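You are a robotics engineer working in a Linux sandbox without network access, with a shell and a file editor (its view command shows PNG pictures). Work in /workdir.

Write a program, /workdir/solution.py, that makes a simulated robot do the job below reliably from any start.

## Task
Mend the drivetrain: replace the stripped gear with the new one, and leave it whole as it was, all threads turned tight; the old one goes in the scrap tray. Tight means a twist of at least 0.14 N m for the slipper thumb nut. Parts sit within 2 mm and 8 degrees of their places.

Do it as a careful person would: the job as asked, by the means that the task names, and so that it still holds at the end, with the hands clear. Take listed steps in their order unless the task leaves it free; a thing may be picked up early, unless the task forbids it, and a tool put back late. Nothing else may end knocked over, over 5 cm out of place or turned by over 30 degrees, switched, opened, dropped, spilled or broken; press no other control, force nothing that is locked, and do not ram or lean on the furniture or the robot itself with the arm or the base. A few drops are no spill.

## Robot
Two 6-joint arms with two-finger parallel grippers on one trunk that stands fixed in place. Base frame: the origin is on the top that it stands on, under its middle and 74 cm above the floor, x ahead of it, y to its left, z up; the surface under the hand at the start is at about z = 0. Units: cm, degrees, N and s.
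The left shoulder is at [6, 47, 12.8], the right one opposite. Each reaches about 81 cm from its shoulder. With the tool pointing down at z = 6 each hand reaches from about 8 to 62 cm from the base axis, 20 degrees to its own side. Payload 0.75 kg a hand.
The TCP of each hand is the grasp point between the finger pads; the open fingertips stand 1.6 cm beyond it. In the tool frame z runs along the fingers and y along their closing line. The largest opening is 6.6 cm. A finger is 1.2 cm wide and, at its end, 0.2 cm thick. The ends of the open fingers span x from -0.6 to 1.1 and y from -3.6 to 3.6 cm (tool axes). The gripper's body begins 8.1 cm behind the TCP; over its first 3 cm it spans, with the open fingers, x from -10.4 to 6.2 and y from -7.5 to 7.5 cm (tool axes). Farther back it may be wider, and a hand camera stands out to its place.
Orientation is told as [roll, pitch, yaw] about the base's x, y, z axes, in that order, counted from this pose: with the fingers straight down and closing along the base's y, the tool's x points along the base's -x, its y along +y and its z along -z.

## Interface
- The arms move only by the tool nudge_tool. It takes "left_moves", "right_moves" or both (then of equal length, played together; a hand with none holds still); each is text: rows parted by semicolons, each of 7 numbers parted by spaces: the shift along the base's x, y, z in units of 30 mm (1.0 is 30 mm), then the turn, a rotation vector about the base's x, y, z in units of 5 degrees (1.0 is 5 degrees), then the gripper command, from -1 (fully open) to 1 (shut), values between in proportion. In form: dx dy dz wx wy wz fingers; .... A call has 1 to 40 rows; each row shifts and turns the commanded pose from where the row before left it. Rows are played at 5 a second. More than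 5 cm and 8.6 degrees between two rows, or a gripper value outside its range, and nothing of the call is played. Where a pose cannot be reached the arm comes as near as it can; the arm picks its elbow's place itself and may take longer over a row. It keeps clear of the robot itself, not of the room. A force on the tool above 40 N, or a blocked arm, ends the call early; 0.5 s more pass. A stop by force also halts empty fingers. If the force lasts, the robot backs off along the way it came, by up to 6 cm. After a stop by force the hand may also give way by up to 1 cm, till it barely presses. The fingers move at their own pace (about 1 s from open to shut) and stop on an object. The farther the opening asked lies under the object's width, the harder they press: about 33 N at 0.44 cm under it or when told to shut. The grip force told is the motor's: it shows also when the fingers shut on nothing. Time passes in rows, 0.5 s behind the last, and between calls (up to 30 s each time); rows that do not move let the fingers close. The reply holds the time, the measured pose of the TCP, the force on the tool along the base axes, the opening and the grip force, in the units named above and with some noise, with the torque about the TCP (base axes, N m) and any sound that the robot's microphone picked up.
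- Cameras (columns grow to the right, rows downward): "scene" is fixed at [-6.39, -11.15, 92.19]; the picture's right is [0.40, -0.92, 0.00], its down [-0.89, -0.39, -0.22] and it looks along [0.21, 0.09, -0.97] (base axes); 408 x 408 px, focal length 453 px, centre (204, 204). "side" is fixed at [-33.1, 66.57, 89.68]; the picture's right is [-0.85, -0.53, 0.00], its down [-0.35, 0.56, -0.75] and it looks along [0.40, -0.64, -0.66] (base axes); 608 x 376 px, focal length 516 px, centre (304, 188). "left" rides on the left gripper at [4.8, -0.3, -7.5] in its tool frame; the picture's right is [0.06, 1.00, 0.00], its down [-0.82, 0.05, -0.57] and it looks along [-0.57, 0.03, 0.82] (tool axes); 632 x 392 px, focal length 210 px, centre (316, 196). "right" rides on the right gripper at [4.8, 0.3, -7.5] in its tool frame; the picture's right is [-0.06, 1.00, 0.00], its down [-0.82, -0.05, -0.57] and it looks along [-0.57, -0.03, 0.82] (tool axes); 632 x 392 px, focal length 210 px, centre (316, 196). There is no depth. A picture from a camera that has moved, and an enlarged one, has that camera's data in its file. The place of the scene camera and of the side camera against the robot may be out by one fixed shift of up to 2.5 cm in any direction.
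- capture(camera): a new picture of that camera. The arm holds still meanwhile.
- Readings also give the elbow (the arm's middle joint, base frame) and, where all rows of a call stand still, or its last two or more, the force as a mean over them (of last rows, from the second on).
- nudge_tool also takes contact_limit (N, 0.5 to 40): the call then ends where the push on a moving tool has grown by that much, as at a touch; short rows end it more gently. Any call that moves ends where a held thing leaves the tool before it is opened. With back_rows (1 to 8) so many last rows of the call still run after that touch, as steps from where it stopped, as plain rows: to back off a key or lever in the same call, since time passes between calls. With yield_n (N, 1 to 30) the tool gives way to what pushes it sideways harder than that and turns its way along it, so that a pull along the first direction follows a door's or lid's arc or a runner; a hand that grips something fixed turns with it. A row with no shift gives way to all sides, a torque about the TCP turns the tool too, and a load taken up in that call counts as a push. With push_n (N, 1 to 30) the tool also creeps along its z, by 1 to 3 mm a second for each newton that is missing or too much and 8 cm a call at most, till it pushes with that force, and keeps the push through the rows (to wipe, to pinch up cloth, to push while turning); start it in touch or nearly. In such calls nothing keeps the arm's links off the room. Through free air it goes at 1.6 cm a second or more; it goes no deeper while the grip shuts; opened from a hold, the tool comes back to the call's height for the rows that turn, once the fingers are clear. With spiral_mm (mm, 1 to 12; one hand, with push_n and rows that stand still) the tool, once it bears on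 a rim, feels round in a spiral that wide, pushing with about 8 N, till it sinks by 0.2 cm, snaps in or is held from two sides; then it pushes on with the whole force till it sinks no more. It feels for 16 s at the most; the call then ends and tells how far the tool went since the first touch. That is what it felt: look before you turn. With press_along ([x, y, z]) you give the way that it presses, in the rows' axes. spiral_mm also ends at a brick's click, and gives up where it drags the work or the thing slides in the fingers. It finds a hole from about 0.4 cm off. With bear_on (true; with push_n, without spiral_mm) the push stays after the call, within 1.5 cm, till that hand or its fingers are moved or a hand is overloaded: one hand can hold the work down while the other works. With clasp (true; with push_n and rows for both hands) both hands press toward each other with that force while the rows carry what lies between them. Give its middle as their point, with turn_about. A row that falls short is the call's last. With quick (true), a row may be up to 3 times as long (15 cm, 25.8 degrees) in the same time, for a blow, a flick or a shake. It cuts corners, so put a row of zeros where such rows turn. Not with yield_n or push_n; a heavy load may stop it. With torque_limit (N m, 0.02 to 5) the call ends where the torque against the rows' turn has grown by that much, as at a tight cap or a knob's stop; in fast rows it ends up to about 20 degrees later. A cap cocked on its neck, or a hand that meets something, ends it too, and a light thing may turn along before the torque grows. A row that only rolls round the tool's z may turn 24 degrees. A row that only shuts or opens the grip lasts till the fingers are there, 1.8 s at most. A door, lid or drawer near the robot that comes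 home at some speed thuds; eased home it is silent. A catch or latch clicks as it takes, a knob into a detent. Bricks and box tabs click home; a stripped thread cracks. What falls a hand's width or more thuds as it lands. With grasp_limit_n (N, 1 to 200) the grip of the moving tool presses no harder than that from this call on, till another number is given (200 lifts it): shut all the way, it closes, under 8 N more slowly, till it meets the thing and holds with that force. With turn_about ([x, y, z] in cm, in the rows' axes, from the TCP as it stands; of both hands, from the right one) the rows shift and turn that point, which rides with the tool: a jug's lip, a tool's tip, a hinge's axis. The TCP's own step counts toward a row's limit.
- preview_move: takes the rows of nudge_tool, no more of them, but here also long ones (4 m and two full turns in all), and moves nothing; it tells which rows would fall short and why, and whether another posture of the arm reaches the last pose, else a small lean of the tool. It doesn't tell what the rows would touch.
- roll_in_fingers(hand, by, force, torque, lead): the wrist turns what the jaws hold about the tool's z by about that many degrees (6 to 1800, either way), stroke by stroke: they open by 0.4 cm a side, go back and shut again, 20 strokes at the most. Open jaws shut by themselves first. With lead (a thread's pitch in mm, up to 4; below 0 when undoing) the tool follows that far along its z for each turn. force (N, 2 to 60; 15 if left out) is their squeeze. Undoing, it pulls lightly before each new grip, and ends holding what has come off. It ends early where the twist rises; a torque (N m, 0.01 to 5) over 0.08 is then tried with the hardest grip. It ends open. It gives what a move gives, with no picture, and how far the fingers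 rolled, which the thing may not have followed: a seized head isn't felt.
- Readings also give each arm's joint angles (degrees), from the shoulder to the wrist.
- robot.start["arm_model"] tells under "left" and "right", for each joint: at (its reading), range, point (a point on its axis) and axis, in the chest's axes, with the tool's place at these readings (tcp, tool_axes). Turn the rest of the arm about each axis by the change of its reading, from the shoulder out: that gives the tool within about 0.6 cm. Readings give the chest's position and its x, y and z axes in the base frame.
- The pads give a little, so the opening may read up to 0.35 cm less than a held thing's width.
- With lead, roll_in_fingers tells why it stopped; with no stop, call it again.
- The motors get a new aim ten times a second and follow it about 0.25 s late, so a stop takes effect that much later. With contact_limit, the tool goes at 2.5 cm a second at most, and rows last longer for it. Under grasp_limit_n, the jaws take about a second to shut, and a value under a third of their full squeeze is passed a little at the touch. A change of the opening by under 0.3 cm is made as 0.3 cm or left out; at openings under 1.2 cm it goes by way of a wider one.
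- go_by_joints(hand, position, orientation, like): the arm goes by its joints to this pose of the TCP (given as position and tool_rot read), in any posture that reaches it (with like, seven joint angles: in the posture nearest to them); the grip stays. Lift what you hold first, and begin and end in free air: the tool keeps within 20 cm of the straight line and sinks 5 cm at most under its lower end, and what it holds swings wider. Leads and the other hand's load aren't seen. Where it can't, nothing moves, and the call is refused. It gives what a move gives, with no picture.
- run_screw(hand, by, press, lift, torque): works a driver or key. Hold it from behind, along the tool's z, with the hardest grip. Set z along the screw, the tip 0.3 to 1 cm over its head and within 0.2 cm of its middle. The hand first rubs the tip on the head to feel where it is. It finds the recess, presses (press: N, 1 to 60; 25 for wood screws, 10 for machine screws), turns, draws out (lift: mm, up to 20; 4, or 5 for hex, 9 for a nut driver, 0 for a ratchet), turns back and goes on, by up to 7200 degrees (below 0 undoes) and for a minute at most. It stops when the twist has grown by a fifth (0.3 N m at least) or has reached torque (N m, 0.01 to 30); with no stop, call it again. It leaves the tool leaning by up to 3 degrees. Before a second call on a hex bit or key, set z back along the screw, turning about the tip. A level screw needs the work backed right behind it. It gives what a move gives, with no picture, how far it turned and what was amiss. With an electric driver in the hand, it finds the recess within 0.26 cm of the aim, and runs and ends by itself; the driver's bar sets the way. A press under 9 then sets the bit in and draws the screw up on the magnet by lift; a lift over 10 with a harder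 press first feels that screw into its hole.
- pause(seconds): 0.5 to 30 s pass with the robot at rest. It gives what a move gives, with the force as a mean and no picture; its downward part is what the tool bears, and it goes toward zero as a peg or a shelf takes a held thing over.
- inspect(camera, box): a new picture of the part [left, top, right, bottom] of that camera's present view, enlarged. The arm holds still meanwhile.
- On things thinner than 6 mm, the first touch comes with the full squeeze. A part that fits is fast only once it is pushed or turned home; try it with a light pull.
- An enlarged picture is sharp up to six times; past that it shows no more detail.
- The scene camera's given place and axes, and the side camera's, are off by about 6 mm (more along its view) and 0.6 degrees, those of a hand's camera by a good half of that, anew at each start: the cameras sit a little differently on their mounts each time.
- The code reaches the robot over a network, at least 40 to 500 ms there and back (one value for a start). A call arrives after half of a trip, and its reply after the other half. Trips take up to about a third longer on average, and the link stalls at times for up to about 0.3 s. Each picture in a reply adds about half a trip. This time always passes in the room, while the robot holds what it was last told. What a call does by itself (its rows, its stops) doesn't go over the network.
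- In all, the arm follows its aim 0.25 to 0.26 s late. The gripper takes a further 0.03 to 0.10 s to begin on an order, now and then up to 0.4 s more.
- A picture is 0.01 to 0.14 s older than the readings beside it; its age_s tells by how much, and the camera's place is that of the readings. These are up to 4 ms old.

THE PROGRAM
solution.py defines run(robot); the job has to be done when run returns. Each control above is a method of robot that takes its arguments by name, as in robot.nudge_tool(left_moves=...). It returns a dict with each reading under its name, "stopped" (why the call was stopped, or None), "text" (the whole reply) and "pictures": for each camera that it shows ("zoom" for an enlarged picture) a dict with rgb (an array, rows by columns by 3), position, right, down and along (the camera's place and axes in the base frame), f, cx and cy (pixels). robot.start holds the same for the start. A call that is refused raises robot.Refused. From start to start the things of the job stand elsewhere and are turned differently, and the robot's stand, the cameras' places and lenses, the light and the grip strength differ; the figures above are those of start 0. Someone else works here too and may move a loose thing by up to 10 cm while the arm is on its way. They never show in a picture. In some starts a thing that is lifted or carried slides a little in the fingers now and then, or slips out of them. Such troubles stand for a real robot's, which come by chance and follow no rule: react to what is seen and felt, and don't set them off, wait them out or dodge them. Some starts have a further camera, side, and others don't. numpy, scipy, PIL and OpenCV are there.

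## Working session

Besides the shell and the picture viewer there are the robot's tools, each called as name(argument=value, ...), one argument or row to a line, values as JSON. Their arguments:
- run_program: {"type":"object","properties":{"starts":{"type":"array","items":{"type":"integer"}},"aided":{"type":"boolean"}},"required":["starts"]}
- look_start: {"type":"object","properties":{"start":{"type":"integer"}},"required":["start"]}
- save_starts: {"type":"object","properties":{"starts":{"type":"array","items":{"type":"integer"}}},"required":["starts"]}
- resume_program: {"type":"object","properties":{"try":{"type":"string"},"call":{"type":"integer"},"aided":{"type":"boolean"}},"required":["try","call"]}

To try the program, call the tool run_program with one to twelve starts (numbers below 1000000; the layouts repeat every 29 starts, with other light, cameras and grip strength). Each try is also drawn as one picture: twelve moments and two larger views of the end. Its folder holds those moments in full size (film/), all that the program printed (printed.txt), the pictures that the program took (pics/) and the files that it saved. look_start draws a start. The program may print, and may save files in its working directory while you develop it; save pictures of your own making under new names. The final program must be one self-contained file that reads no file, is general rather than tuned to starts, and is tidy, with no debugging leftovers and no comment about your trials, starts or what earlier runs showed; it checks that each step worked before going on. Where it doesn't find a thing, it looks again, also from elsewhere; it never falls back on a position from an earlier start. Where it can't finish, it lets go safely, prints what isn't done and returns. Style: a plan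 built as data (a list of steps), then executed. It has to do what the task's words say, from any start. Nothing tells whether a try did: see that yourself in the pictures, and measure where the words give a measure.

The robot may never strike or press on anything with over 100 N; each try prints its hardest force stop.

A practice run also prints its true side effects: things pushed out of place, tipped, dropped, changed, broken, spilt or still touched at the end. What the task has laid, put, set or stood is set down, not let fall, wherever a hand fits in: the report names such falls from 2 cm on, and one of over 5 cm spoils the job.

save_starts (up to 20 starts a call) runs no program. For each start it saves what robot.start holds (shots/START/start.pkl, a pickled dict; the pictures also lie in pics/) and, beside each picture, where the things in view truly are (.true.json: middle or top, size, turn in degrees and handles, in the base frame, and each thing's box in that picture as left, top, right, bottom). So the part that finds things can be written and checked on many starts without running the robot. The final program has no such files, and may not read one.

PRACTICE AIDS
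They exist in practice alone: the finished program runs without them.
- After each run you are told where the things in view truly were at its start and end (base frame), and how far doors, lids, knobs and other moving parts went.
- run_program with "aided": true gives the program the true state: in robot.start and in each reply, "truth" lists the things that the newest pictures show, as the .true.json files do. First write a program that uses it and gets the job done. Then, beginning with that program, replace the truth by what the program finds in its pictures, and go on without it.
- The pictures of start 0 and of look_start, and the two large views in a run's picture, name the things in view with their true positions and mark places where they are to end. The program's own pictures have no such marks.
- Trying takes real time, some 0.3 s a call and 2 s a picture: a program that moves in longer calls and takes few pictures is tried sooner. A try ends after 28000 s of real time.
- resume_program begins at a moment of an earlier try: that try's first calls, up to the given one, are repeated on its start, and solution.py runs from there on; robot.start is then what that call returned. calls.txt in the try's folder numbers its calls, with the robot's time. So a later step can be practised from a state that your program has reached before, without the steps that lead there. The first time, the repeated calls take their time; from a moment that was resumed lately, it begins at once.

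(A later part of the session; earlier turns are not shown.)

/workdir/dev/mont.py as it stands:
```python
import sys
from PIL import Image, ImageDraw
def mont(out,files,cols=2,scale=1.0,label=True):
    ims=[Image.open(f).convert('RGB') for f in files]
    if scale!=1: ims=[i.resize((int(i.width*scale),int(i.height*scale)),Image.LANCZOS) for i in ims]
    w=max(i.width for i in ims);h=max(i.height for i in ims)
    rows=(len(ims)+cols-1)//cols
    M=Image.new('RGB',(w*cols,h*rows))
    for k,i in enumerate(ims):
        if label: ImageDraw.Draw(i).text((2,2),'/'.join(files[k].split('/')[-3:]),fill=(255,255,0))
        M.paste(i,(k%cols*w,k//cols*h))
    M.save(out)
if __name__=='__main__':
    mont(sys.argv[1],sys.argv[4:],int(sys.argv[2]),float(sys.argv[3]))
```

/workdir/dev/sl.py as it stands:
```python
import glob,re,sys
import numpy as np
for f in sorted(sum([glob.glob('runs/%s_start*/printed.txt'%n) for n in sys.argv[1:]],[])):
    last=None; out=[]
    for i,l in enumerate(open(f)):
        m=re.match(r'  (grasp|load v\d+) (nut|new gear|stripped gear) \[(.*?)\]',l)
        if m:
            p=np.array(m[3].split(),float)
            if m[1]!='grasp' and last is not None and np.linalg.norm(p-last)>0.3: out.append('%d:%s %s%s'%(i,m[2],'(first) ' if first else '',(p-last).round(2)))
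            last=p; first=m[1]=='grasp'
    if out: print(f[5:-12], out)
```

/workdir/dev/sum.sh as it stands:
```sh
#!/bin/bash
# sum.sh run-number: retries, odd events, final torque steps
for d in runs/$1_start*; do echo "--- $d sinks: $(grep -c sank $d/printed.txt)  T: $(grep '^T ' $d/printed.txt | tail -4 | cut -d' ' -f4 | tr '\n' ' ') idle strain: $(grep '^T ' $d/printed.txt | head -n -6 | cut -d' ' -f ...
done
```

```bash
cd /workdir; dev/sum.sh 057; python3 dev/sl.py 057
```

```text
--- runs/057_start7000 sinks: 4  T: 0.06 0.12 0.25 0.28  idle strain: 0.00 nut z: 8.535 away: FFFTF fails: 2
--- runs/057_start7001 sinks: 4  T: 0.09 0.14 0.24 0.29  idle strain: 0.00 nut z: 8.542 away: FFFTF fails: 0
--- runs/057_start7002 sinks: 4  T: 0.13 0.20 0.28 0.42  idle strain: 0.00 nut z: 8.498 away: FFFTF fails: 2
--- runs/057_start7003 sinks: 4  T: -0.04 0.18 0.21 0.29  idle strain: 0.00 nut z:  away: FFFTF fails: 2
--- runs/057_start7004 sinks: 4  T: 0.04 0.15 0.23 0.36  idle strain: 0.01 nut z: 8.521 away: FFFTF fails: 1
--- runs/057_start7005 sinks: 5  T: 0.23 0.05 0.25 0.32  idle strain: 0.00 nut z: 8.487 away: FFFFFTF fails: 3
--- runs/057_start7006 sinks: 5  T: 0.09 0.17 0.24 0.35  idle strain:  nut z: 8.537 away: FFFTF fails: 5
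--- runs/057_start7007 sinks: 4  T: 0.12 0.13 0.20 0.33  idle strain: 0.00 nut z: 8.531 away: FFFTF fails: 0
--- runs/057_start7008 sinks: 5  T: 0.13 0.17 0.20 0.31  idle strain:  nut z: 8.516 away: FFTTF fails: 2
--- runs/057_start7009 sinks: 4  T: 0.14 0.11 0.18 0.31  idle strain: 0.00 nut z: 8.488 away: FFFTF fails: 0
  LOAD NOT SEEN v027 nut [-0.03  0.09 -0.66] lean [-0.5  2.1] yaw -12.7 share 0.96 169 gap 2.04 
  see v064 r nut WIDE NONE tilt [-1.8 -1.9]
  see v066 r nut WIDE NONE tilt [-1.9 -1.8]
--- runs/057_start7010 sinks: 4  T: 0.04 0.18 0.29 0.34  idle strain:  nut z: 8.561 away: FFFTF fails: 5
--- runs/057_start7011 sinks: 6  T: 0.02 0.13 0.26 0.42  idle strain: 0.00 nut z: 8.523 away: FFFTF fails: 5
057_start7000 ['148:nut (first) [ 0.02 -0.11 -0.7 ]', '161:nut (first) [-0.15 -0.16 -0.56]', '174:nut (first) [ 0.18 -0.12 -0.56]', '356:nut [-0.39  0.02 -0.58]']
057_start7001 ['129:nut (first) [-0.23 -0.09 -0.83]', '143:nut (first) [-0.29 -0.11 -0.65]', '156:nut (first) [-0.13 -0.09 -0.55]', '348:nut [-0.11  0.02 -0.64]']
057_start7002 ['135:nut (first) [-0.46  0.06 -0.87]', '150:nut (first) [ 0.06  0.12 -0.42]', '163:nut (first) [-0.1   0.08 -0.46]', '223:stripped gear [ 0.02 -0.02 -0.63]', '339:nut [-0.28  0.02 -0.77]']
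057_start7003 ['135:nut (first) [-0.3  -0.03 -0.6 ]', '147:nut (first) [-0.15 -0.08 -0.79]', '159:nut (first) [-0.23 -0.06 -0.51]', '332:nut [-0.19  0.02 -0.58]']
057_start7004 ['178:nut (first) [-0.15 -0.1  -0.57]', '192:nut (first) [-0.35 -0.12 -0.48]', '205:nut (first) [-0.37 -0.11 -0.4 ]', '379:nut [-0.55  0.   -0.55]']
057_start7005 ['149:nut (first) [-0.24  0.04 -0.69]', '163:nut (first) [-0.42  0.1  -0.87]', '176:nut (first) [-0.09  0.09 -0.44]', '188:nut (first) [-0.31  0.07 -0.56]', '201:nut (first) [-0.13  0.08 -0.63]', '261:stripped gear [-0.08 -0.01 -0.72]', '389:nut [-0.5   0.05 -0.94]']
057_start7006 ['185:nut (first) [-0.08 -0.14 -0.47]', '198:nut (first) [-0.05 -0.08 -0.54]', '212:nut (first) [-0.15 -0.09 -0.82]', '417:nut [ 0.05  0.03 -0.7 ]']
057_start7007 ['137:nut (first) [-0.14 -0.11 -0.86]', '150:nut (first) [-0.2  -0.11 -0.73]', '163:nut (first) [ 0.04 -0.09 -0.7 ]', '335:nut [-0.31  0.01 -0.61]']
057_start7008 ['172:nut (first) [-0.16 -0.11 -0.82]', '185:nut (first) [-0.15 -0.1  -0.54]', '250:stripped gear [ 0.01  0.   -0.49]', '382:nut [-0.01  0.04 -0.53]']
057_start7009 ['129:nut (first) [-0.24 -0.09 -0.42]', '142:nut (first) [-0.35 -0.09 -0.65]', '330:nut [-0.29  0.03 -0.69]']
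057_start7010 ['170:nut (first) [-0.18 -0.04 -0.83]', '183:nut (first) [-0.47 -0.08 -0.71]', '196:nut (first) [-0.19 -0.08 -0.67]', '372:nut [-0.48 -0.01 -0.6 ]']
057_start7011 ['129:nut (first) [-0.19 -0.05 -0.43]', '142:nut (first) [-0.2  -0.09 -0.53]', '155:nut (first) [-0.02 -0.09 -0.72]', '368:nut [-0.08  0.03 -0.5 ]']
```

```bash
cd /workdir && grep -n "SEEN nut" runs/057_start7003/printed.txt | tail -2; grep -n -B6 -A8 "LOAD NOT SEEN" runs/057_start7009/printed.txt | cut -c1-200; grep -n -B8 -A8 "nut WIDE NONE" runs/057_start7009/printed.txt | cut -c1-200 | head -50
```

```text
339:  SEEN nut on motor unit [0.015 0.007 8.959]
574:  SEEN nut on motor unit [0.022 0.013 8.5  ]
151-  grasp nut [-0.01  0.09 -0.66] lean [0. 0.] yaw -12.7 gap 2.1
152-c142 t272 twist 120 r [17.393 -0.96  10.333] yaw 29.8 lean 19.8 J1 69.5 F [ -9. -24.  -0.] Mz -0.13 gap 1.97 
153-c143 t273 gap r [17.414 -0.946 10.324] yaw 30.0 lean 19.8 J1 69.5 F [-10. -25.  -0.] Mz -0.07 gap 2.02 
154-c144 t275 rise 0.40 r [17.597 -0.851 10.592] yaw 29.9 lean 19.8 J1 69.4 F [-0. -4. -6.] Mz 0.07 gap 2.04 
155-c145 t276 rise 0.40 r [17.649 -0.819 10.691] yaw 29.8 lean 19.8 J1 69.4 F [-2. -5. -9.] Mz -0.07 gap 2.04 
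156-c146 t277 rise 0.40 r [17.779 -0.744 11.29 ] yaw 29.6 lean 19.8 J1 69.2 F [-3. -9. -9.] Mz -0.08 gap 2.04 
157:  LOAD NOT SEEN v027 nut [-0.03  0.09 -0.66] lean [-0.5  2.1] yaw -12.7 share 0.96 169 gap 2.04 
158-  !! c148 stopped in row 2 (right hand): the held thing left the tool; the commanded pose is now the measured one None []
159-c148 t279 rise 0.40 r [17.778 -0.627 11.699] yaw 29.4 lean 19.8 J1 69.3 F [2. 4. 1.] Mz 0.03 gap 0.19 
160-c149 t281 gap r [17.79  -0.638 11.698] yaw 29.5 lean 21.7 J1 69.3 F [2. 4. 2.] Mz 0.07 gap 3.99 
161-  COMES AWAY False undone 5.99
162-c150 t285 twist -119 r [17.739 -0.823 11.27 ] yaw -90.1 lean 18.9 J1 72.6 F [ 4. 13.  0.] Mz 0.0 gap 3.99 
163-  see v028 r motor unit [17.62 -0.85  0.22] lean [-0. -0.] yaw -102.6 share 0.98 180 tilt [ 0.5 -1.9]
164-   go r [17.6 -1.2 10.9] in 0.15 n 1  [-0.08 -0.04  0.09  0.12  0.31  0.42]
165-c153 t288 gap r [17.552 -0.788  9.545] yaw -90.0 lean 19.8 J1 72.8 F [1. 1. 5.] Mz 0.06 gap 2.1 
280-===== fit_new_gear c267 t414 
281-c268 t416 rise 2.51 l [17.459 -0.438 13.461] yaw 78.3 lean 20.7 J1 70.8 F [-0. -1. -6.] Mz 0.1 gap 6.57 
282-   go l [22.  32.  23.1] in 1.0 n 2  [ 0.02 -0.13 -0.11 -0.14 -0.4   0.19]
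283-  stroke (20, -90, 30)
284-c271 t422 gap r [ 22.094 -31.644  22.59 ] yaw 0.3 lean 0.3 J1 41.3 F [-2. -2. -4.] Mz 0.0 gap 4.03 
285-   go r [ 24.2 -38.2  14.5] in 1.0 n 1  [ 0.19  0.06  0.51  0.98 -1.77  0.13]
286-  see v062 r nut [ 23.78 -38.19   0.22] lean [-0.6  1.2] yaw -32.5 share 1.00 61 tilt [-1.7 -1.9]
287-   go r [ 24.1 -38.3   6. ] in 0.4 n 1  [-0.06  0.08  0.07  0.27 -0.04 -0.02]
288:  see v064 r nut WIDE NONE tilt [-1.8 -1.9]
289-c277 t429 rise 8.55 r [ 23.782 -38.258  13.581] yaw -20.2 lean 19.2 J1 12.8 F [ 0. -0. -8.] Mz -0.06 gap 4.03 
290-   go r [ 24.4 -42.   21. ] in 1.0 n 1  [-0.22 -0.13  0.05 -0.55 -0.25 -0.17]
291:  see v066 r nut WIDE NONE tilt [-1.9 -1.8]
292-   go r [ 27.4 -32.   21. ] in 1.0 n 1  [ 0.14  0.03  0.25  0.14 -0.36  0.03]
293-  see v069 r nut WIDE [ 28.92 -35.28   0.04] lean [-0.2  0.4] yaw 2.1 share 1.00 52 tilt [-1.3 -2.2]
294-   go r [ 29.3 -35.4  14.5] in 1.0 n 1  [ 0.01 -0.02 -0.11  0.57  0.13  0.13]
295-  see v070 r nut [ 28.93 -34.99   0.16] lean [-0.4  0.6] yaw 1.7 share 1.00 65 tilt [-1.6 -2. ]
296-   go r [ 29.3 -35.1   6. ] in 0.4 n 1  [-0.06  0.01  0.03  0.05 -0.21 -0.02]
297-  see v071 r nut [ 29.01 -34.84   0.35] lean [-0.7  1. ] yaw 1.4 share 1.00 65 tilt [-1.6 -2. ]
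298-   go r [ 29.4 -35.    3.7] in 0.12 n 1  [-0.01 -0.02  0.1   0.05  0.11 -0.38]
299-  see v072 r nut [ 29.03 -34.84   0.32] lean [-1.2  1.1] yaw 1.4 share 1.00 64 tilt [-1.6 -2. ]
```

```bash
cd /workdir && ls runs/057_start7009 | grep -E "v027|v064|v066|v063|v065|v067|v068"; python3 dev/mont.py /tmp/m.png 2 0.9 runs/057_start7009/v027*.jpg runs/057_start7009/v063*.jpg runs/057_start7009/v064*.jpg runs/057_start7009/v066*.jpg
```

```text
v027_rz.jpg
v027_rz.pkl
v063_rz.jpg
v063_rz.pkl
v064_rw.jpg
v064_rw.pkl
v065_rz.jpg
v065_rz.pkl
v066_rw.jpg
v066_rw.pkl
v067_rz.jpg
v067_rz.pkl
v068_rw.jpg
v068_rw.pkl
```

View /tmp/m.png

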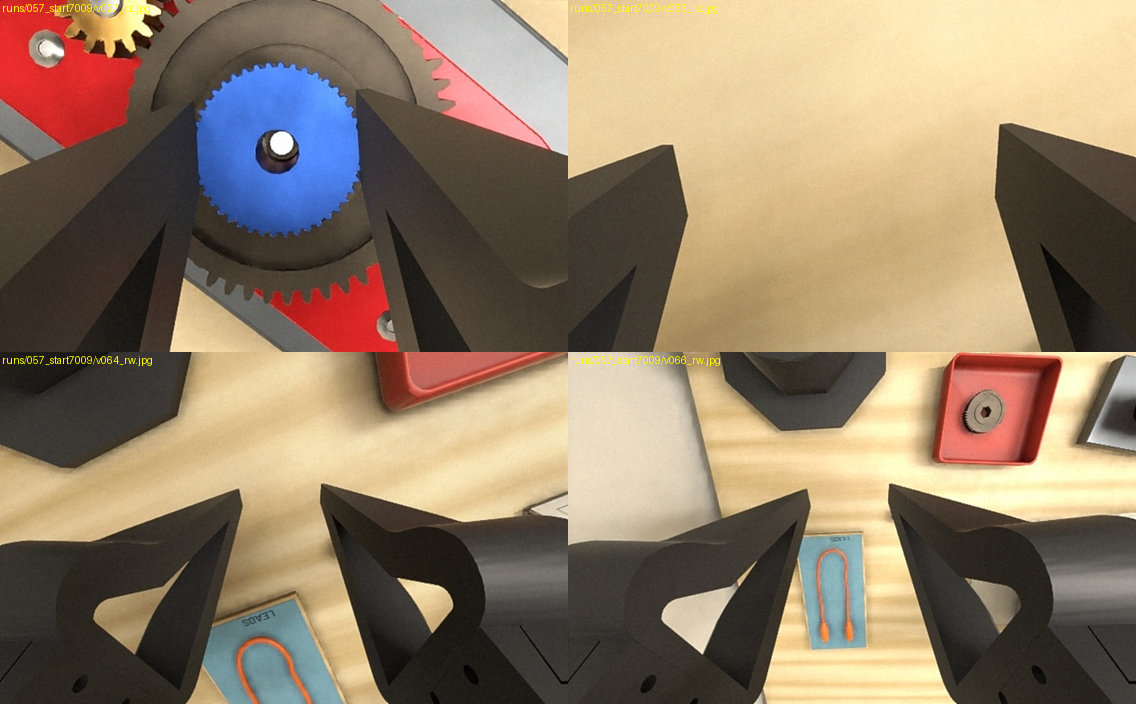

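```bash
cd /workdir && cat src/*.py > solution.py && python3 -m py_compile solution.py && awk 'length>120' solution.py | wc -l && cp solution.py keep/final_e.py && rm -rf keep/src_e && cp -r src keep/src_e && wc -l solution.py && grep -nE "open\(|pickle|truth|import " solution.py; python3 -m pyflakes solution.py 2>&1 | head
```

```text
0
1304 solution.py
7:from collections import namedtuple
8:from itertools import groupby
10:import cv2
11:import numpy as np
12:from scipy.ndimage import gaussian_filter1d
13:from scipy.spatial.transform import Rotation
python3.13: No module named pyflakes
```

run_program(
  starts=[7012,7013,7014,7015,7016,7017,7018,7019,7020,7021,7022,7023],
)

```text
start 7012: the program ran to its end; ended at 1001 s after 589 calls; force stops 0; side effects: none; picture: runs/058_start7012/film.png
truly, at the start (base frame, cm): motor unit middle [19.8, -1.2, 4.5], turned -126.0 degrees; new gear middle [14.9, 21.3, 1.9], turned -86.0 degrees; slipper thumb nut middle [20.7, 0.1, 9.2], turned -126.0 degrees; stripped gear middle [20.7, 0.1, 8.0], turned -126.0 degrees; scrap top [16.2, -25.0, 0.4], turned -100.0 degrees; leaflet middle [43.7, -0.3, 13.3], turned -96.0 degrees; spares board middle [12.4, 21.1, 1.0], turned -86.0 degrees; scrap tray middle [16.2, -25.0, 1.4], turned -100.0 degrees; blue phase lead middle [40.4, 41.7, 1.0]; blue bullet plug middle [49.5, 39.5, 1.3], turned -90.0 degrees; orange phase lead middle [40.4, -45.9, 1.0]; blue bullet plug middle [49.5, 43.9, 1.3], turned -90.0 degrees; first lead board middle [42.8, 46.2, 0.4], turned -90.0 degrees; second lead board middle [42.8, -45.9, 0.4], turned -90.0 degrees
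truly, at the end (base frame, cm): motor unit middle [19.8, -1.2, 4.5], turned -127.0 degrees; new gear middle [20.7, 0.1, 8.0], turned -67.0 degrees; slipper thumb nut middle [20.7, 0.1, 9.2], turned -125.0 degrees; stripped gear middle [16.1, -25.1, 0.9], turned 162.0 degrees; scrap top [16.3, -24.6, 0.4], turned -101.0 degrees; scrap tray middle [16.3, -24.6, 1.4], turned -101.0 degrees; spares board middle [12.4, 21.1, 1.0], turned -86.0 degrees; blue phase lead middle [40.4, 41.7, 1.0]; orange phase lead middle [40.4, -45.9, 1.0]; second lead board middle [42.8, -45.9, 0.4], turned -90.0 degrees; first lead board middle [42.8, 46.2, 0.4], turned -90.0 degrees; yellow phase lead middle [40.3, 50.7, 1.0]; blue bullet plug middle [49.5, 39.5, 1.3], turned -90.0 degrees; orange bullet plug middle [49.6, -43.7, 1.3], turned -90.0 degrees; blue bullet plug middle [49.5, 43.9, 1.3], turned -90.0 degrees; yellow bullet plug middle [49.5, 48.5, 1.3], turned -90.0 degrees
Done: find where the cameras sit on the hands.
Done: find the motor unit and the scrap tray.
Done: unscrew the thumb nut.
Done: set the nut aside.
Done: lift the stripped gear off.
Done: put the stripped gear in the scrap tray.
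Done: fit the new gear.
Done: start the nut on its thread.
Done: turn the nut tight.
Done: take the hands clear.

start 7013: the program ran to its end; ended at 830 s after 568 calls; force stops 0; side effects: none; picture: runs/058_start7013/film.png
truly, at the start (base frame, cm): motor unit middle [19.3, 0.6, 4.5], turned -127.0 degrees; new gear middle [16.0, 19.3, 1.9], turned -89.0 degrees; slipper thumb nut middle [20.2, 1.8, 9.2], turned -127.0 degrees; stripped gear middle [20.2, 1.8, 8.0], turned -127.0 degrees; scrap top [12.3, -25.7, 0.4], turned -121.0 degrees; leaflet middle [44.3, 0.7, 13.3], turned -88.0 degrees; scrap tray middle [12.3, -25.7, 1.4], turned -121.0 degrees; spares board middle [13.5, 19.3, 1.0], turned -89.0 degrees; blue phase lead middle [40.4, 41.7, 1.0]; orange phase lead middle [40.3, -45.9, 1.0]; blue bullet plug middle [49.5, 39.5, 1.3], turned -90.0 degrees; orange bullet plug middle [49.5, -43.7, 1.3], turned -90.0 degrees; second lead board middle [42.8, -45.9, 0.4], turned -90.0 degrees; blue bullet plug middle [49.5, 43.9, 1.3], turned -90.0 degrees; first lead board middle [42.8, 46.2, 0.4], turned -90.0 degrees; orange bullet plug middle [49.5, -48.1, 1.3], turned -90.0 degrees
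truly, at the end (base frame, cm): motor unit middle [19.3, 0.5, 4.5], turned -127.0 degrees; new gear middle [20.2, 1.9, 8.0], turned -67.0 degrees; slipper thumb nut middle [20.2, 1.8, 9.2], turned -132.0 degrees; stripped gear middle [12.2, -26.0, 0.9], turned 160.0 degrees; scrap top [12.5, -25.2, 0.4], turned -121.0 degrees; scrap tray middle [12.5, -25.2, 1.4], turned -121.0 degrees; spares board middle [13.5, 19.3, 1.0], turned -89.0 degrees; blue phase lead middle [40.4, 41.7, 1.0]; orange phase lead middle [40.3, -45.9, 1.0]; second lead board middle [42.8, -45.9, 0.4], turned -90.0 degrees; first lead board middle [42.8, 46.2, 0.4], turned -90.0 degrees; yellow phase lead middle [40.3, 50.7, 1.0]; blue bullet plug middle [49.5, 39.5, 1.3], turned -90.0 degrees; orange bullet plug middle [49.5, -43.7, 1.3], turned -90.0 degrees; blue bullet plug middle [49.5, 43.9, 1.3], turned -90.0 degrees; orange bullet plug middle [49.5, -48.1, 1.3], turned -90.0 degrees
Done: find where the cameras sit on the hands.
Done: find the motor unit and the scrap tray.
Done: unscrew the thumb nut.
Done: set the nut aside.
Done: lift the stripped gear off.
Done: put the stripped gear in the scrap tray.
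Done: fit the new gear.
Done: start the nut on its thread.
Done: turn the nut tight.
Done: take the hands clear.

start 7014: the program ran to its end; ended at 848 s after 515 calls; force stops 0; side effects: none; picture: runs/058_start7014/film.png
truly, at the start (base frame, cm): motor unit middle [18.4, -6.2, 4.5], turned -154.0 degrees; new gear middle [17.0, 16.8, 1.9], turned -105.0 degrees; slipper thumb nut middle [19.8, -5.5, 9.2], turned -154.0 degrees; stripped gear middle [19.8, -5.5, 8.0], turned -154.0 degrees; scrap top [14.9, -24.2, 0.4], turned -111.0 degrees; leaflet middle [42.7, -2.9, 13.3], turned -100.0 degrees; orange bullet plug middle [49.6, -43.7, 1.3], turned -90.0 degrees; orange phase lead middle [40.4, -45.9, 1.0]; second lead board middle [42.8, -45.9, 0.4], turned -90.0 degrees; orange bullet plug middle [49.6, -48.1, 1.3], turned -90.0 degrees; spares board middle [14.6, 17.5, 1.0], turned -105.0 degrees; scrap tray middle [14.9, -24.2, 1.4], turned -111.0 degrees; blue phase lead middle [40.4, 41.7, 1.0]; blue bullet plug middle [49.5, 39.5, 1.3], turned -90.0 degrees
truly, at the end (base frame, cm): motor unit middle [18.4, -6.2, 4.5], turned -154.0 degrees; new gear middle [19.8, -5.5, 8.0], turned -94.0 degrees; slipper thumb nut middle [19.8, -5.5, 9.2], turned -143.0 degrees; stripped gear middle [14.6, -24.2, 0.9], turned 154.0 degrees; scrap top [14.9, -23.9, 0.4], turned -111.0 degrees; scrap tray middle [14.9, -23.9, 1.4], turned -111.0 degrees; spares board middle [14.6, 17.5, 1.0], turned -105.0 degrees; blue phase lead middle [40.4, 41.7, 1.0]; orange phase lead middle [40.4, -45.9, 1.0]; first lead board middle [42.8, 46.2, 0.4], turned -90.0 degrees; second lead board middle [42.8, -45.9, 0.4], turned -90.0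 degrees; blue bullet plug middle [49.5, 39.5, 1.3], turned -90.0 degrees; orange bullet plug middle [49.6, -43.7, 1.3], turned -90.0 degrees; blue bullet plug middle [49.5, 43.9, 1.3], turned -90.0 degrees; leaflet middle [42.7, -2.9, 13.3], turned -100.0 degrees; orange bullet plug middle [49.6, -48.1, 1.3], turned -90.0 degrees
Done: find where the cameras sit on the hands.
Done: find the motor unit and the scrap tray.
Done: unscrew the thumb nut.
Done: set the nut aside.
Done: lift the stripped gear off.
Done: put the stripped gear in the scrap tray.
Done: fit the new gear.
Done: start the nut on its thread.
Done: turn the nut tight.
Done: take the hands clear.

start 7015: the program ran to its end; ended at 931 s after 562 calls; force stops 0; side effects: none; picture: runs/058_start7015/film.png
truly, at the start (base frame, cm): motor unit middle [20.7, -6.7, 4.5], turned -62.0 degrees; new gear middle [17.5, 11.7, 1.9], turned -94.0 degrees; slipper thumb nut middle [20.0, -5.3, 9.2], turned -62.0 degrees; stripped gear middle [20.0, -5.3, 8.0], turned -62.0 degrees; scrap top [16.8, -30.6, 0.4], turned -121.0 degrees; leaflet middle [42.6, -5.3, 13.3], turned -89.0 degrees; orange phase lead middle [40.3, -50.9, 1.0]; orange bullet plug middle [49.5, -48.7, 1.3], turned -90.0 degrees; second lead board middle [42.8, -50.9, 0.4], turned -90.0 degrees; orange bullet plug middle [49.5, -53.1, 1.3], turned -90.0 degrees; spares board middle [15.0, 11.9, 1.0], turned -94.0 degrees; scrap tray middle [16.8, -30.6, 1.4], turned -121.0 degrees; blue phase lead middle [40.4, 36.7, 1.0]; first lead board middle [42.8, 41.2, 0.4], turned -90.0 degrees
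truly, at the end (base frame, cm): motor unit middle [20.7, -6.7, 4.5], turned -62.0 degrees; new gear middle [20.0, -5.3, 8.0], turned -63.0 degrees; slipper thumb nut middle [20.0, -5.3, 9.2], turned 37.0 degrees; stripped gear middle [15.7, -31.0, 0.9], turned 10.0 degrees; scrap top [16.7, -31.1, 0.4], turned -121.0 degrees; scrap tray middle [16.7, -31.1, 1.4], turned -121.0 degrees; blue phase lead middle [40.4, 36.7, 1.0]; yellow phase lead middle [40.3, 45.7, 1.0]; spares board middle [15.0, 11.9, 1.0], turned -94.0 degrees; first lead board middle [42.8, 41.2, 0.4], turned -90.0 degrees; orange phase lead middle [40.3, -50.9, 1.0]; blue bullet plug middle [49.5, 34.5, 1.3], turned -90.0 degrees; second lead board middle [42.8, -50.9, 0.4], turned -90.0 degrees; yellow bullet plug middle [49.5, 43.5, 1.3], turned -90.0 degrees; leaflet middle [42.6, -5.3, 13.3], turned -89.0 degrees; orange bullet plug middle [49.5, -48.7, 1.3], turned -90.0 degrees
Done: find where the cameras sit on the hands.
Done: find the motor unit and the scrap tray.
Done: unscrew the thumb nut.
Done: set the nut aside.
Done: lift the stripped gear off.
Done: put the stripped gear in the scrap tray.
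Done: fit the new gear.
Done: start the nut on its thread.
Done: turn the nut tight.
Done: take the hands clear.

start 7016: the program ran to its end; ended at 898 s after 534 calls; force stops 0; side effects: none; picture: runs/058_start7016/film.png
truly, at the start (base frame, cm): motor unit middle [18.0, -6.0, 4.5], turned -76.0 degrees; new gear middle [15.4, 22.0, 1.9], turned -66.0 degrees; slipper thumb nut middle [17.6, -4.5, 9.2], turned -76.0 degrees; stripped gear middle [17.6, -4.5, 8.0], turned -76.0 degrees; scrap top [16.2, -23.4, 0.4], turned -84.0 degrees; leaflet middle [43.9, -2.3, 13.3], turned -74.0 degrees; scrap tray middle [16.2, -23.4, 1.4], turned -84.0 degrees; spares board middle [13.1, 21.0, 1.0], turned -66.0 degrees; blue phase lead middle [40.4, 41.7, 1.0]; orange phase lead middle [40.4, -45.9, 1.0]; blue bullet plug middle [49.5, 39.5, 1.3], turned -90.0 degrees; second lead board middle [42.8, -45.9, 0.4], turned -90.0 degrees; orange bullet plug middle [49.6, -43.7, 1.3], turned -90.0 degrees; blue bullet plug middle [49.5, 43.9, 1.3], turned -90.0 degrees; first lead board middle [42.8, 46.2, 0.4], turned -90.0 degrees; orange bullet plug middle [49.6, -48.1, 1.3], turned -90.0 degrees
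truly, at the end (base frame, cm): motor unit middle [18.0, -6.1, 4.5], turned -76.0 degrees; new gear middle [17.6, -4.5, 8.0], turned -9.0 degrees; slipper thumb nut middle [17.6, -4.5, 9.2], turned -53.0 degrees; stripped gear middle [15.9, -23.2, 0.9], turned -24.0 degrees; scrap top [16.3, -23.0, 0.4], turned -84.0 degrees; scrap tray middle [16.3, -23.0, 1.4], turned -84.0 degrees; spares board middle [13.1, 21.0, 1.0], turned -66.0 degrees; blue phase lead middle [40.4, 41.7, 1.0]; orange phase lead middle [40.4, -45.9, 1.0]; second lead board middle [42.8, -45.9, 0.4], turned -90.0 degrees; first lead board middle [42.8, 46.2, 0.4], turned -90.0 degrees; yellow phase lead middle [40.3, 50.7, 1.0]; blue bullet plug middle [49.5, 39.5, 1.3], turned -90.0 degrees; orange bullet plug middle [49.6, -43.7, 1.3], turned -90.0 degrees; blue bullet plug middle [49.5, 43.9, 1.3], turned -90.0 degrees; orange bullet plug middle [49.6, -48.1, 1.3], turned -90.0 degrees
Done: find where the cameras sit on the hands.
Done: find the motor unit and the scrap tray.
Done: unscrew the thumb nut.
Done: set the nut aside.
Done: lift the stripped gear off.
Done: put the stripped gear in the scrap tray.
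Done: fit the new gear.
Done: start the nut on its thread.
Done: turn the nut tight.
Done: take the hands clear.

start 7017: the program ran to its end; ended at 799 s after 552 calls; force stops 0; side effects: none; picture: runs/058_start7017/film.png
truly, at the start (base frame, cm): motor unit middle [19.5, -5.8, 4.5], turned -59.0 degrees; new gear middle [17.1, 14.5, 1.9], turned -94.0 degrees; slipper thumb nut middle [18.6, -4.5, 9.2], turned -59.0 degrees; stripped gear middle [18.6, -4.5, 8.0], turned -59.0 degrees; scrap top [15.6, -27.0, 0.4], turned -77.0 degrees; leaflet middle [42.0, -8.2, 13.3], turned -97.0 degrees; spares board middle [14.6, 14.7, 1.0], turned -94.0 degrees; scrap tray middle [15.6, -27.0, 1.4], turned -77.0 degrees; blue phase lead middle [40.4, 36.7, 1.0]; blue bullet plug middle [49.5, 34.5, 1.3], turned -90.0 degrees; blue bullet plug middle [49.5, 38.9, 1.3], turned -90.0 degrees; first lead board middle [42.8, 41.2, 0.4], turned -90.0 degrees; orange phase lead middle [40.4, -50.9, 1.0]; yellow phase lead middle [40.3, 45.7, 1.0]; yellow bullet plug middle [49.5, 43.5, 1.3], turned -90.0 degrees
truly, at the end (base frame, cm): motor unit middle [19.5, -5.9, 4.5], turned -59.0 degrees; new gear middle [18.7, -4.5, 8.0], turned -58.0 degrees; slipper thumb nut middle [18.6, -4.5, 9.2], turned -12.0 degrees; stripped gear middle [15.0, -26.9, 0.9], turned -31.0 degrees; scrap top [15.8, -26.7, 0.4], turned -77.0 degrees; scrap tray middle [15.8, -26.7, 1.4], turned -77.0 degrees; blue phase lead middle [40.4, 36.7, 1.0]; spares board middle [14.6, 14.7, 1.0], turned -94.0 degrees; yellow phase lead middle [40.3, 45.7, 1.0]; first lead board middle [42.8, 41.2, 0.4], turned -90.0 degrees; orange phase lead middle [40.4, -50.9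, 1.0]; leaflet middle [42.0, -8.2, 13.3], turned -97.0 degrees; blue bullet plug middle [49.5, 34.5, 1.3], turned -90.0 degrees; blue bullet plug middle [49.5, 38.9, 1.3], turned -90.0 degrees; yellow bullet plug middle [49.5, 43.5, 1.3], turned -90.0 degrees; second lead board middle [42.8, -50.9, 0.4], turned -90.0 degrees
Done: find where the cameras sit on the hands.
Done: find the motor unit and the scrap tray.
Done: unscrew the thumb nut.
Done: set the nut aside.
Done: lift the stripped gear off.
Done: put the stripped gear in the scrap tray.
Done: fit the new gear.
Done: start the nut on its thread.
Done: turn the nut tight.
Done: take the hands clear.

start 7018: the program ran to its end; ended at 822 s after 543 calls; force stops 0; side effects: none; picture: runs/058_start7018/film.png
truly, at the start (base frame, cm): motor unit middle [19.8, -2.2, 4.5], turned -69.0 degrees; new gear middle [18.2, 19.0, 1.9], turned -96.0 degrees; slipper thumb nut middle [19.3, -0.7, 9.2], turned -69.0 degrees; stripped gear middle [19.3, -0.7, 8.0], turned -69.0 degrees; scrap top [16.3, -24.1, 0.4], turned -67.0 degrees; leaflet middle [43.0, 0.1, 13.3], turned -78.0 degrees; scrap tray middle [16.3, -24.1, 1.4], turned -67.0 degrees; spares board middle [15.7, 19.2, 1.0], turned -96.0 degrees; orange phase lead middle [40.4, -45.9, 1.0]; second lead board middle [42.8, -45.9, 0.4], turned -90.0 degrees; orange bullet plug middle [49.6, -43.7, 1.3], turned -90.0 degrees; blue phase lead middle [40.4, 41.7, 1.0]; orange bullet plug middle [49.6, -48.1, 1.3], turned -90.0 degrees; first lead board middle [42.8, 46.2, 0.4], turned -90.0 degrees
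truly, at the end (base frame, cm): motor unit middle [19.6, -2.5, 4.5], turned -67.0 degrees; new gear middle [19.0, -1.0, 8.0], turned -68.0 degrees; slipper thumb nut middle [18.9, -1.1, 9.2], turned -26.0 degrees; stripped gear middle [15.8, -24.4, 0.9], turned -59.0 degrees; scrap top [16.2, -24.5, 0.4], turned -67.0 degrees; scrap tray middle [16.2, -24.5, 1.4], turned -67.0 degrees; spares board middle [15.7, 19.2, 1.0], turned -96.0 degrees; blue phase lead middle [40.4, 41.7, 1.0]; orange phase lead middle [40.4, -45.9, 1.0]; second lead board middle [42.8, -45.9, 0.4], turned -90.0 degrees; first lead board middle [42.8, 46.2, 0.4], turned -90.0 degrees; yellow phase lead middle [40.3, 50.7, 1.0]; orange bullet plug middle [49.6, -43.7, 1.3], turned -90.0 degrees; blue bullet plug middle [49.5, 43.9, 1.3], turned -90.0 degrees; orange bullet plug middle [49.6, -48.1, 1.3], turned -90.0 degrees; yellow bullet plug middle [49.5, 48.5, 1.3], turned -90.0 degrees
Done: find where the cameras sit on the hands.
Done: find the motor unit and the scrap tray.
Done: unscrew the thumb nut.
Done: set the nut aside.
Done: lift the stripped gear off.
Done: put the stripped gear in the scrap tray.
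Done: fit the new gear.
Done: start the nut on its thread.
Done: turn the nut tight.
Done: take the hands clear.

start 7019: the program ran to its end; ended at 981 s after 591 calls; force stops 0; side effects: none; picture: runs/058_start7019/film.png
truly, at the start (base frame, cm): motor unit middle [18.5, -1.9, 4.5], turned -109.0 degrees; new gear middle [16.5, 20.3, 1.9], turned -94.0 degrees; slipper thumb nut middle [19.0, -0.4, 9.2], turned -109.0 degrees; stripped gear middle [19.0, -0.4, 8.0], turned -109.0 degrees; scrap top [12.5, -26.3, 0.4], turned -102.0 degrees; leaflet middle [39.6, -1.0, 13.3], turned -92.0 degrees; spares board middle [14.0, 20.5, 1.0], turned -94.0 degrees; scrap tray middle [12.5, -26.3, 1.4], turned -102.0 degrees; blue phase lead middle [40.4, 41.7, 1.0]; blue bullet plug middle [49.5, 39.5, 1.3], turned -90.0 degrees; orange phase lead middle [40.3, -45.9, 1.0]; second lead board middle [42.8, -45.9, 0.4], turned -90.0 degrees; orange bullet plug middle [49.5, -43.7, 1.3], turned -90.0 degrees; blue bullet plug middle [49.5, 43.9, 1.3], turned -90.0 degrees; first lead board middle [42.8, 46.2, 0.4], turned -90.0 degrees; orange bullet plug middle [49.5, -48.1, 1.3], turned -90.0 degrees
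truly, at the end (base frame, cm): motor unit middle [18.5, -1.9, 4.5], turned -109.0 degrees; new gear middle [19.0, -0.4, 8.0], turned -50.0 degrees; slipper thumb nut middle [19.0, -0.4, 9.2], turned -30.0 degrees; stripped gear middle [12.3, -26.4, 0.9], turned -137.0 degrees; scrap top [12.4, -26.0, 0.4], turned -102.0 degrees; scrap tray middle [12.4, -26.0, 1.4], turned -102.0 degrees; spares board middle [14.0, 20.5, 1.0], turned -94.0 degrees; blue phase lead middle [40.4, 41.7, 1.0]; orange phase lead middle [40.3, -45.9, 1.0]; first lead board middle [42.8, 46.2, 0.4], turned -90.0 degrees; second lead board middle [42.8, -45.9, 0.4], turned -90.0 degrees; yellow phase lead middle [40.3, 50.7, 1.0]; blue bullet plug middle [49.5, 39.5, 1.3], turned -90.0 degrees; blue bullet plug middle [49.5, 43.9, 1.3], turned -90.0 degrees; orange bullet plug middle [49.5, -43.7, 1.3], turned -90.0 degrees; leaflet middle [39.6, -1.0, 13.3], turned -92.0 degrees
Done: find where the cameras sit on the hands.
Done: find the motor unit and the scrap tray.
Done: unscrew the thumb nut.
Done: set the nut aside.
Done: lift the stripped gear off.
Done: put the stripped gear in the scrap tray.
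Done: fit the new gear.
Done: start the nut on its thread.
Done: turn the nut tight.
Done: take the hands clear.

start 7020: the program ran to its end; ended at 942 s after 662 calls; force stops 0; side effects: none; picture: runs/058_start7020/film.png
truly, at the start (base frame, cm): motor unit middle [19.9, 1.7, 4.5], turned -101.0 degrees; new gear middle [17.9, 20.8, 1.9], turned -91.0 degrees; slipper thumb nut middle [20.2, 3.2, 9.2], turned -101.0 degrees; stripped gear middle [20.2, 3.2, 8.0], turned -101.0 degrees; scrap top [14.2, -23.7, 0.4], turned -94.0 degrees; leaflet middle [43.1, 1.0, 13.3], turned -88.0 degrees; spares board middle [15.4, 20.8, 1.0], turned -91.0 degrees; scrap tray middle [14.2, -23.7, 1.4], turned -94.0 degrees; blue phase lead middle [40.4, 41.7, 1.0]; blue bullet plug middle [49.5, 39.5, 1.3], turned -90.0 degrees; blue bullet plug middle [49.5, 43.9, 1.3], turned -90.0 degrees; first lead board middle [42.8, 46.2, 0.4], turned -90.0 degrees; yellow phase lead middle [40.3, 50.7, 1.0]
truly, at the end (base frame, cm): motor unit middle [19.9, 1.7, 4.5], turned -101.0 degrees; new gear middle [20.3, 3.3, 8.0], turned -41.0 degrees; slipper thumb nut middle [20.2, 3.2, 9.2], turned -84.0 degrees; stripped gear middle [13.5, -23.7, 0.9], turned -46.0 degrees; scrap top [13.9, -23.6, 0.4], turned -94.0 degrees; scrap tray middle [13.9, -23.6, 1.4], turned -94.0 degrees; spares board middle [15.3, 21.0, 1.0], turned -91.0 degrees; blue phase lead middle [40.4, 41.7, 1.0]; orange phase lead middle [40.4, -45.9, 1.0]; second lead board middle [42.8, -45.9, 0.4], turned -90.0 degrees; first lead board middle [42.8, 46.2, 0.4], turned -90.0 degrees; yellow phase lead middle [40.3, 50.7, 1.0]; blue bullet plug middle [49.5, 39.5,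 1.3], turned -90.0 degrees; orange bullet plug middle [49.6, -43.7, 1.3], turned -90.0 degrees; blue bullet plug middle [49.5, 43.9, 1.3], turned -90.0 degrees; orange bullet plug middle [49.6, -48.1, 1.3], turned -90.0 degrees
Done: find where the cameras sit on the hands.
Done: find the motor unit and the scrap tray.
Done: unscrew the thumb nut.
Done: set the nut aside.
Done: lift the stripped gear off.
Done: put the stripped gear in the scrap tray.
Done: fit the new gear.
Done: start the nut on its thread.
Done: turn the nut tight.
Done: take the hands clear.

start 7021: the program ran to its end; ended at 904 s after 585 calls; force stops 0; side effects: none; picture: runs/058_start7021/film.png
truly, at the start (base frame, cm): motor unit middle [17.2, -2.5, 4.5], turned -79.0 degrees; new gear middle [16.2, 20.3, 1.9], turned -88.0 degrees; slipper thumb nut middle [16.9, -0.9, 9.2], turned -79.0 degrees; stripped gear middle [16.9, -0.9, 8.0], turned -79.0 degrees; scrap top [13.2, -26.2, 0.4], turned -81.0 degrees; leaflet middle [39.9, -0.4, 13.3], turned -80.0 degrees; scrap tray middle [13.2, -26.2, 1.4], turned -81.0 degrees; spares board middle [13.7, 20.2, 1.0], turned -88.0 degrees; orange phase lead middle [40.3, -45.9, 1.0]; second lead board middle [42.8, -45.9, 0.4], turned -90.0 degrees; orange bullet plug middle [49.5, -43.7, 1.3], turned -90.0 degrees; blue phase lead middle [40.4, 41.7, 1.0]; orange bullet plug middle [49.5, -48.1, 1.3], turned -90.0 degrees; first lead board middle [42.8, 46.2, 0.4], turned -90.0 degrees
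truly, at the end (base frame, cm): motor unit middle [17.2, -2.5, 4.5], turned -79.0 degrees; new gear middle [16.9, -0.9, 8.0], turned -80.0 degrees; slipper thumb nut middle [16.9, -0.9, 9.2], turned -16.0 degrees; stripped gear middle [12.8, -26.4, 0.9], turned -18.0 degrees; scrap top [13.2, -26.0, 0.4], turned -81.0 degrees; scrap tray middle [13.2, -26.0, 1.4], turned -81.0 degrees; spares board middle [13.7, 20.2, 1.0], turned -88.0 degrees; blue phase lead middle [40.4, 41.7, 1.0]; orange phase lead middle [40.3, -45.9, 1.0]; first lead board middle [42.8, 46.2, 0.4], turned -90.0 degrees; yellow phase lead middle [40.3, 50.7, 1.0]; second lead board middle [42.8, -45.9, 0.4], turned -90.0 degrees; blue bullet plug middle [49.5, 39.5, 1.3], turned -90.0 degrees; blue bullet plug middle [49.5, 43.9, 1.3], turned -90.0 degrees; orange bullet plug middle [49.5, -43.7, 1.3], turned -90.0 degrees; orange bullet plug middle [49.5, -48.1, 1.3], turned -90.0 degrees
Done: find where the cameras sit on the hands.
Done: find the motor unit and the scrap tray.
Done: unscrew the thumb nut.
Done: set the nut aside.
Done: lift the stripped gear off.
Done: put the stripped gear in the scrap tray.
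Done: fit the new gear.
Done: start the nut on its thread.
Done: turn the nut tight.
Done: take the hands clear.

start 7022: the program ran to its end; ended at 861 s after 563 calls; force stops 0; side effects: none; picture: runs/058_start7022/film.png
truly, at the start (base frame, cm): motor unit middle [15.7, -6.6, 4.5], turned -103.0 degrees; new gear middle [18.0, 17.6, 1.9], turned -87.0 degrees; slipper thumb nut middle [16.1, -5.1, 9.2], turned -103.0 degrees; stripped gear middle [16.1, -5.1, 8.0], turned -103.0 degrees; scrap top [12.4, -25.8, 0.4], turned -95.0 degrees; leaflet middle [43.1, -0.6, 13.3], turned -106.0 degrees; orange phase lead middle [40.4, -45.9, 1.0]; spares board middle [15.5, 17.4, 1.0], turned -87.0 degrees; second lead board middle [42.8, -45.9, 0.4], turned -90.0 degrees; orange bullet plug middle [49.6, -43.7, 1.3], turned -90.0 degrees; scrap tray middle [12.4, -25.8, 1.4], turned -95.0 degrees; orange bullet plug middle [49.6, -48.1, 1.3], turned -90.0 degrees
truly, at the end (base frame, cm): motor unit middle [15.7, -6.6, 4.5], turned -104.0 degrees; new gear middle [16.0, -5.1, 8.0], turned -104.0 degrees; slipper thumb nut middle [16.0, -5.1, 9.2], turned -68.0 degrees; stripped gear middle [12.0, -25.7, 0.9], turned -60.0 degrees; scrap top [12.3, -25.5, 0.4], turned -94.0 degrees; scrap tray middle [12.3, -25.5, 1.4], turned -94.0 degrees; spares board middle [15.4, 17.6, 1.0], turned -87.0 degrees; blue phase lead middle [40.4, 41.7, 1.0]; orange phase lead middle [40.4, -45.9, 1.0]; first lead board middle [42.8, 46.2, 0.4], turned -90.0 degrees; yellow phase lead middle [40.3, 50.7, 1.0]; second lead board middle [42.8, -45.9, 0.4], turned -90.0 degrees; blue bullet plug middle [49.5, 39.5, 1.3], turned -90.0 degrees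; blue bullet plug middle [49.5, 43.9, 1.3], turned -90.0 degrees; orange bullet plug middle [49.6, -43.7, 1.3], turned -90.0 degrees; orange bullet plug middle [49.6, -48.1, 1.3], turned -90.0 degrees
Done: find where the cameras sit on the hands.
Done: find the motor unit and the scrap tray.
Done: unscrew the thumb nut.
Done: set the nut aside.
Done: lift the stripped gear off.
Done: put the stripped gear in the scrap tray.
Done: fit the new gear.
Done: start the nut on its thread.
Done: turn the nut tight.
Done: take the hands clear.

start 7023: the program ran to its end; ended at 944 s after 543 calls; force stops 0; side effects: none; picture: runs/058_start7023/film.png
truly, at the start (base frame, cm): motor unit middle [15.3, -6.5, 4.5], turned -83.0 degrees; new gear middle [10.5, 14.8, 1.9], turned -92.0 degrees; slipper thumb nut middle [15.1, -4.9, 9.2], turned -83.0 degrees; stripped gear middle [15.1, -4.9, 8.0], turned -83.0 degrees; scrap top [12.7, -26.9, 0.4], turned -105.0 degrees; yellow bullet plug middle [44.5, 47.9, 1.3], turned -90.0 degrees; yellow bullet plug middle [44.5, 43.5, 1.3], turned -90.0 degrees; yellow phase lead middle [35.3, 45.7, 1.0]; first lead board middle [37.8, 41.2, 0.4], turned -90.0 degrees; blue bullet plug middle [44.5, 38.9, 1.3], turned -90.0 degrees; blue phase lead middle [35.4, 36.7, 1.0]; blue bullet plug middle [44.5, 34.5, 1.3], turned -90.0 degrees; orange phase lead middle [35.3, -50.9, 1.0]; second lead board middle [37.8, -50.9, 0.4], turned -90.0 degrees; orange bullet plug middle [44.5, -48.7, 1.3], turned -90.0 degrees; orange bullet plug middle [44.5, -53.1, 1.3], turned -90.0 degrees
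truly, at the end (base frame, cm): motor unit middle [15.3, -6.5, 4.5], turned -83.0 degrees; new gear middle [15.1, -4.9, 8.0], turned -84.0 degrees; slipper thumb nut middle [15.1, -4.9, 9.2], turned -34.0 degrees; stripped gear middle [11.4, -26.7, 0.9], turned -31.0 degrees; scrap top [12.5, -27.2, 0.4], turned -105.0 degrees; scrap tray middle [12.5, -27.2, 1.4], turned -105.0 degrees; blue phase lead middle [35.4, 36.7, 1.0]; first lead board middle [37.8, 41.2, 0.4], turned -90.0 degrees; yellow phase lead middle [35.3, 45.7, 1.0]; spares board middle [7.9, 15.0, 1.0], turned -92.0 degrees; blue bullet plug middle [44.5, 34.5, 1.3], turned -90.0 degrees; orange phase lead middle [35.3, -50.9, 1.0]; blue bullet plug middle [44.5, 38.9, 1.3], turned -90.0 degrees; yellow bullet plug middle [44.5, 43.5, 1.3], turned -90.0 degrees; second lead board middle [37.8, -50.9, 0.4], turned -90.0 degrees; leaflet middle [36.0, -3.9, 13.3], turned -94.0 degrees
Done: find where the cameras sit on the hands.
Done: find the motor unit and the scrap tray.
Trying to unscrew the thumb nut: the nut has slipped from the fingers.
Done: unscrew the thumb nut.
Done: set the nut aside.
Done: lift the stripped gear off.
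Done: put the stripped gear in the scrap tray.
Done: fit the new gear.
Done: start the nut on its thread.
Done: turn the nut tight.
Done: take the hands clear.
```

View /workdir/runs/058_start7023/film.png

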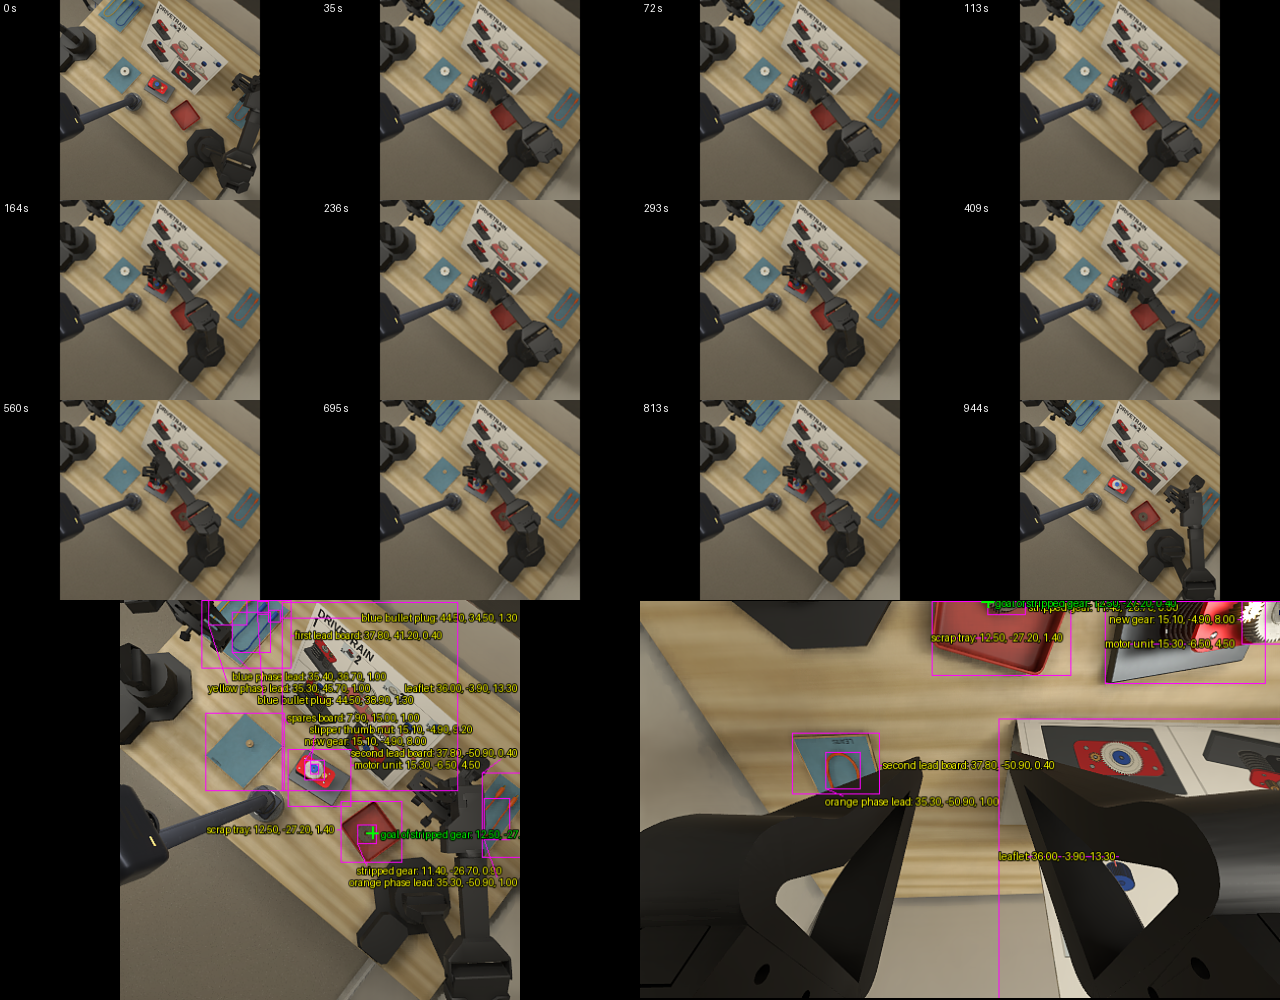

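```bash
cd /workdir; ls runs/058_start7023 runs/058_start7023/pics | head -20; sed -n 1,3p runs/058_start7023/calls.txt | cut -c1-200; grep -n "grasp_limit_n" runs/058_start7023/calls.txt | cut -c1-60,150-260 | head -40
```

```text
runs/058_start7023:
calls.txt
film
film.png
pics
printed.txt
solution.py

runs/058_start7023/pics:
000_left.json
000_left.png
000_right.json
000_right.png
000_scene.json
000_scene.png
000_side.json
000_side.png
002_left.json
002_left.png
005_left.json
1 3.5 s nudge_tool
2 3.9 s capture
3 6.3 s nudge_tool
```

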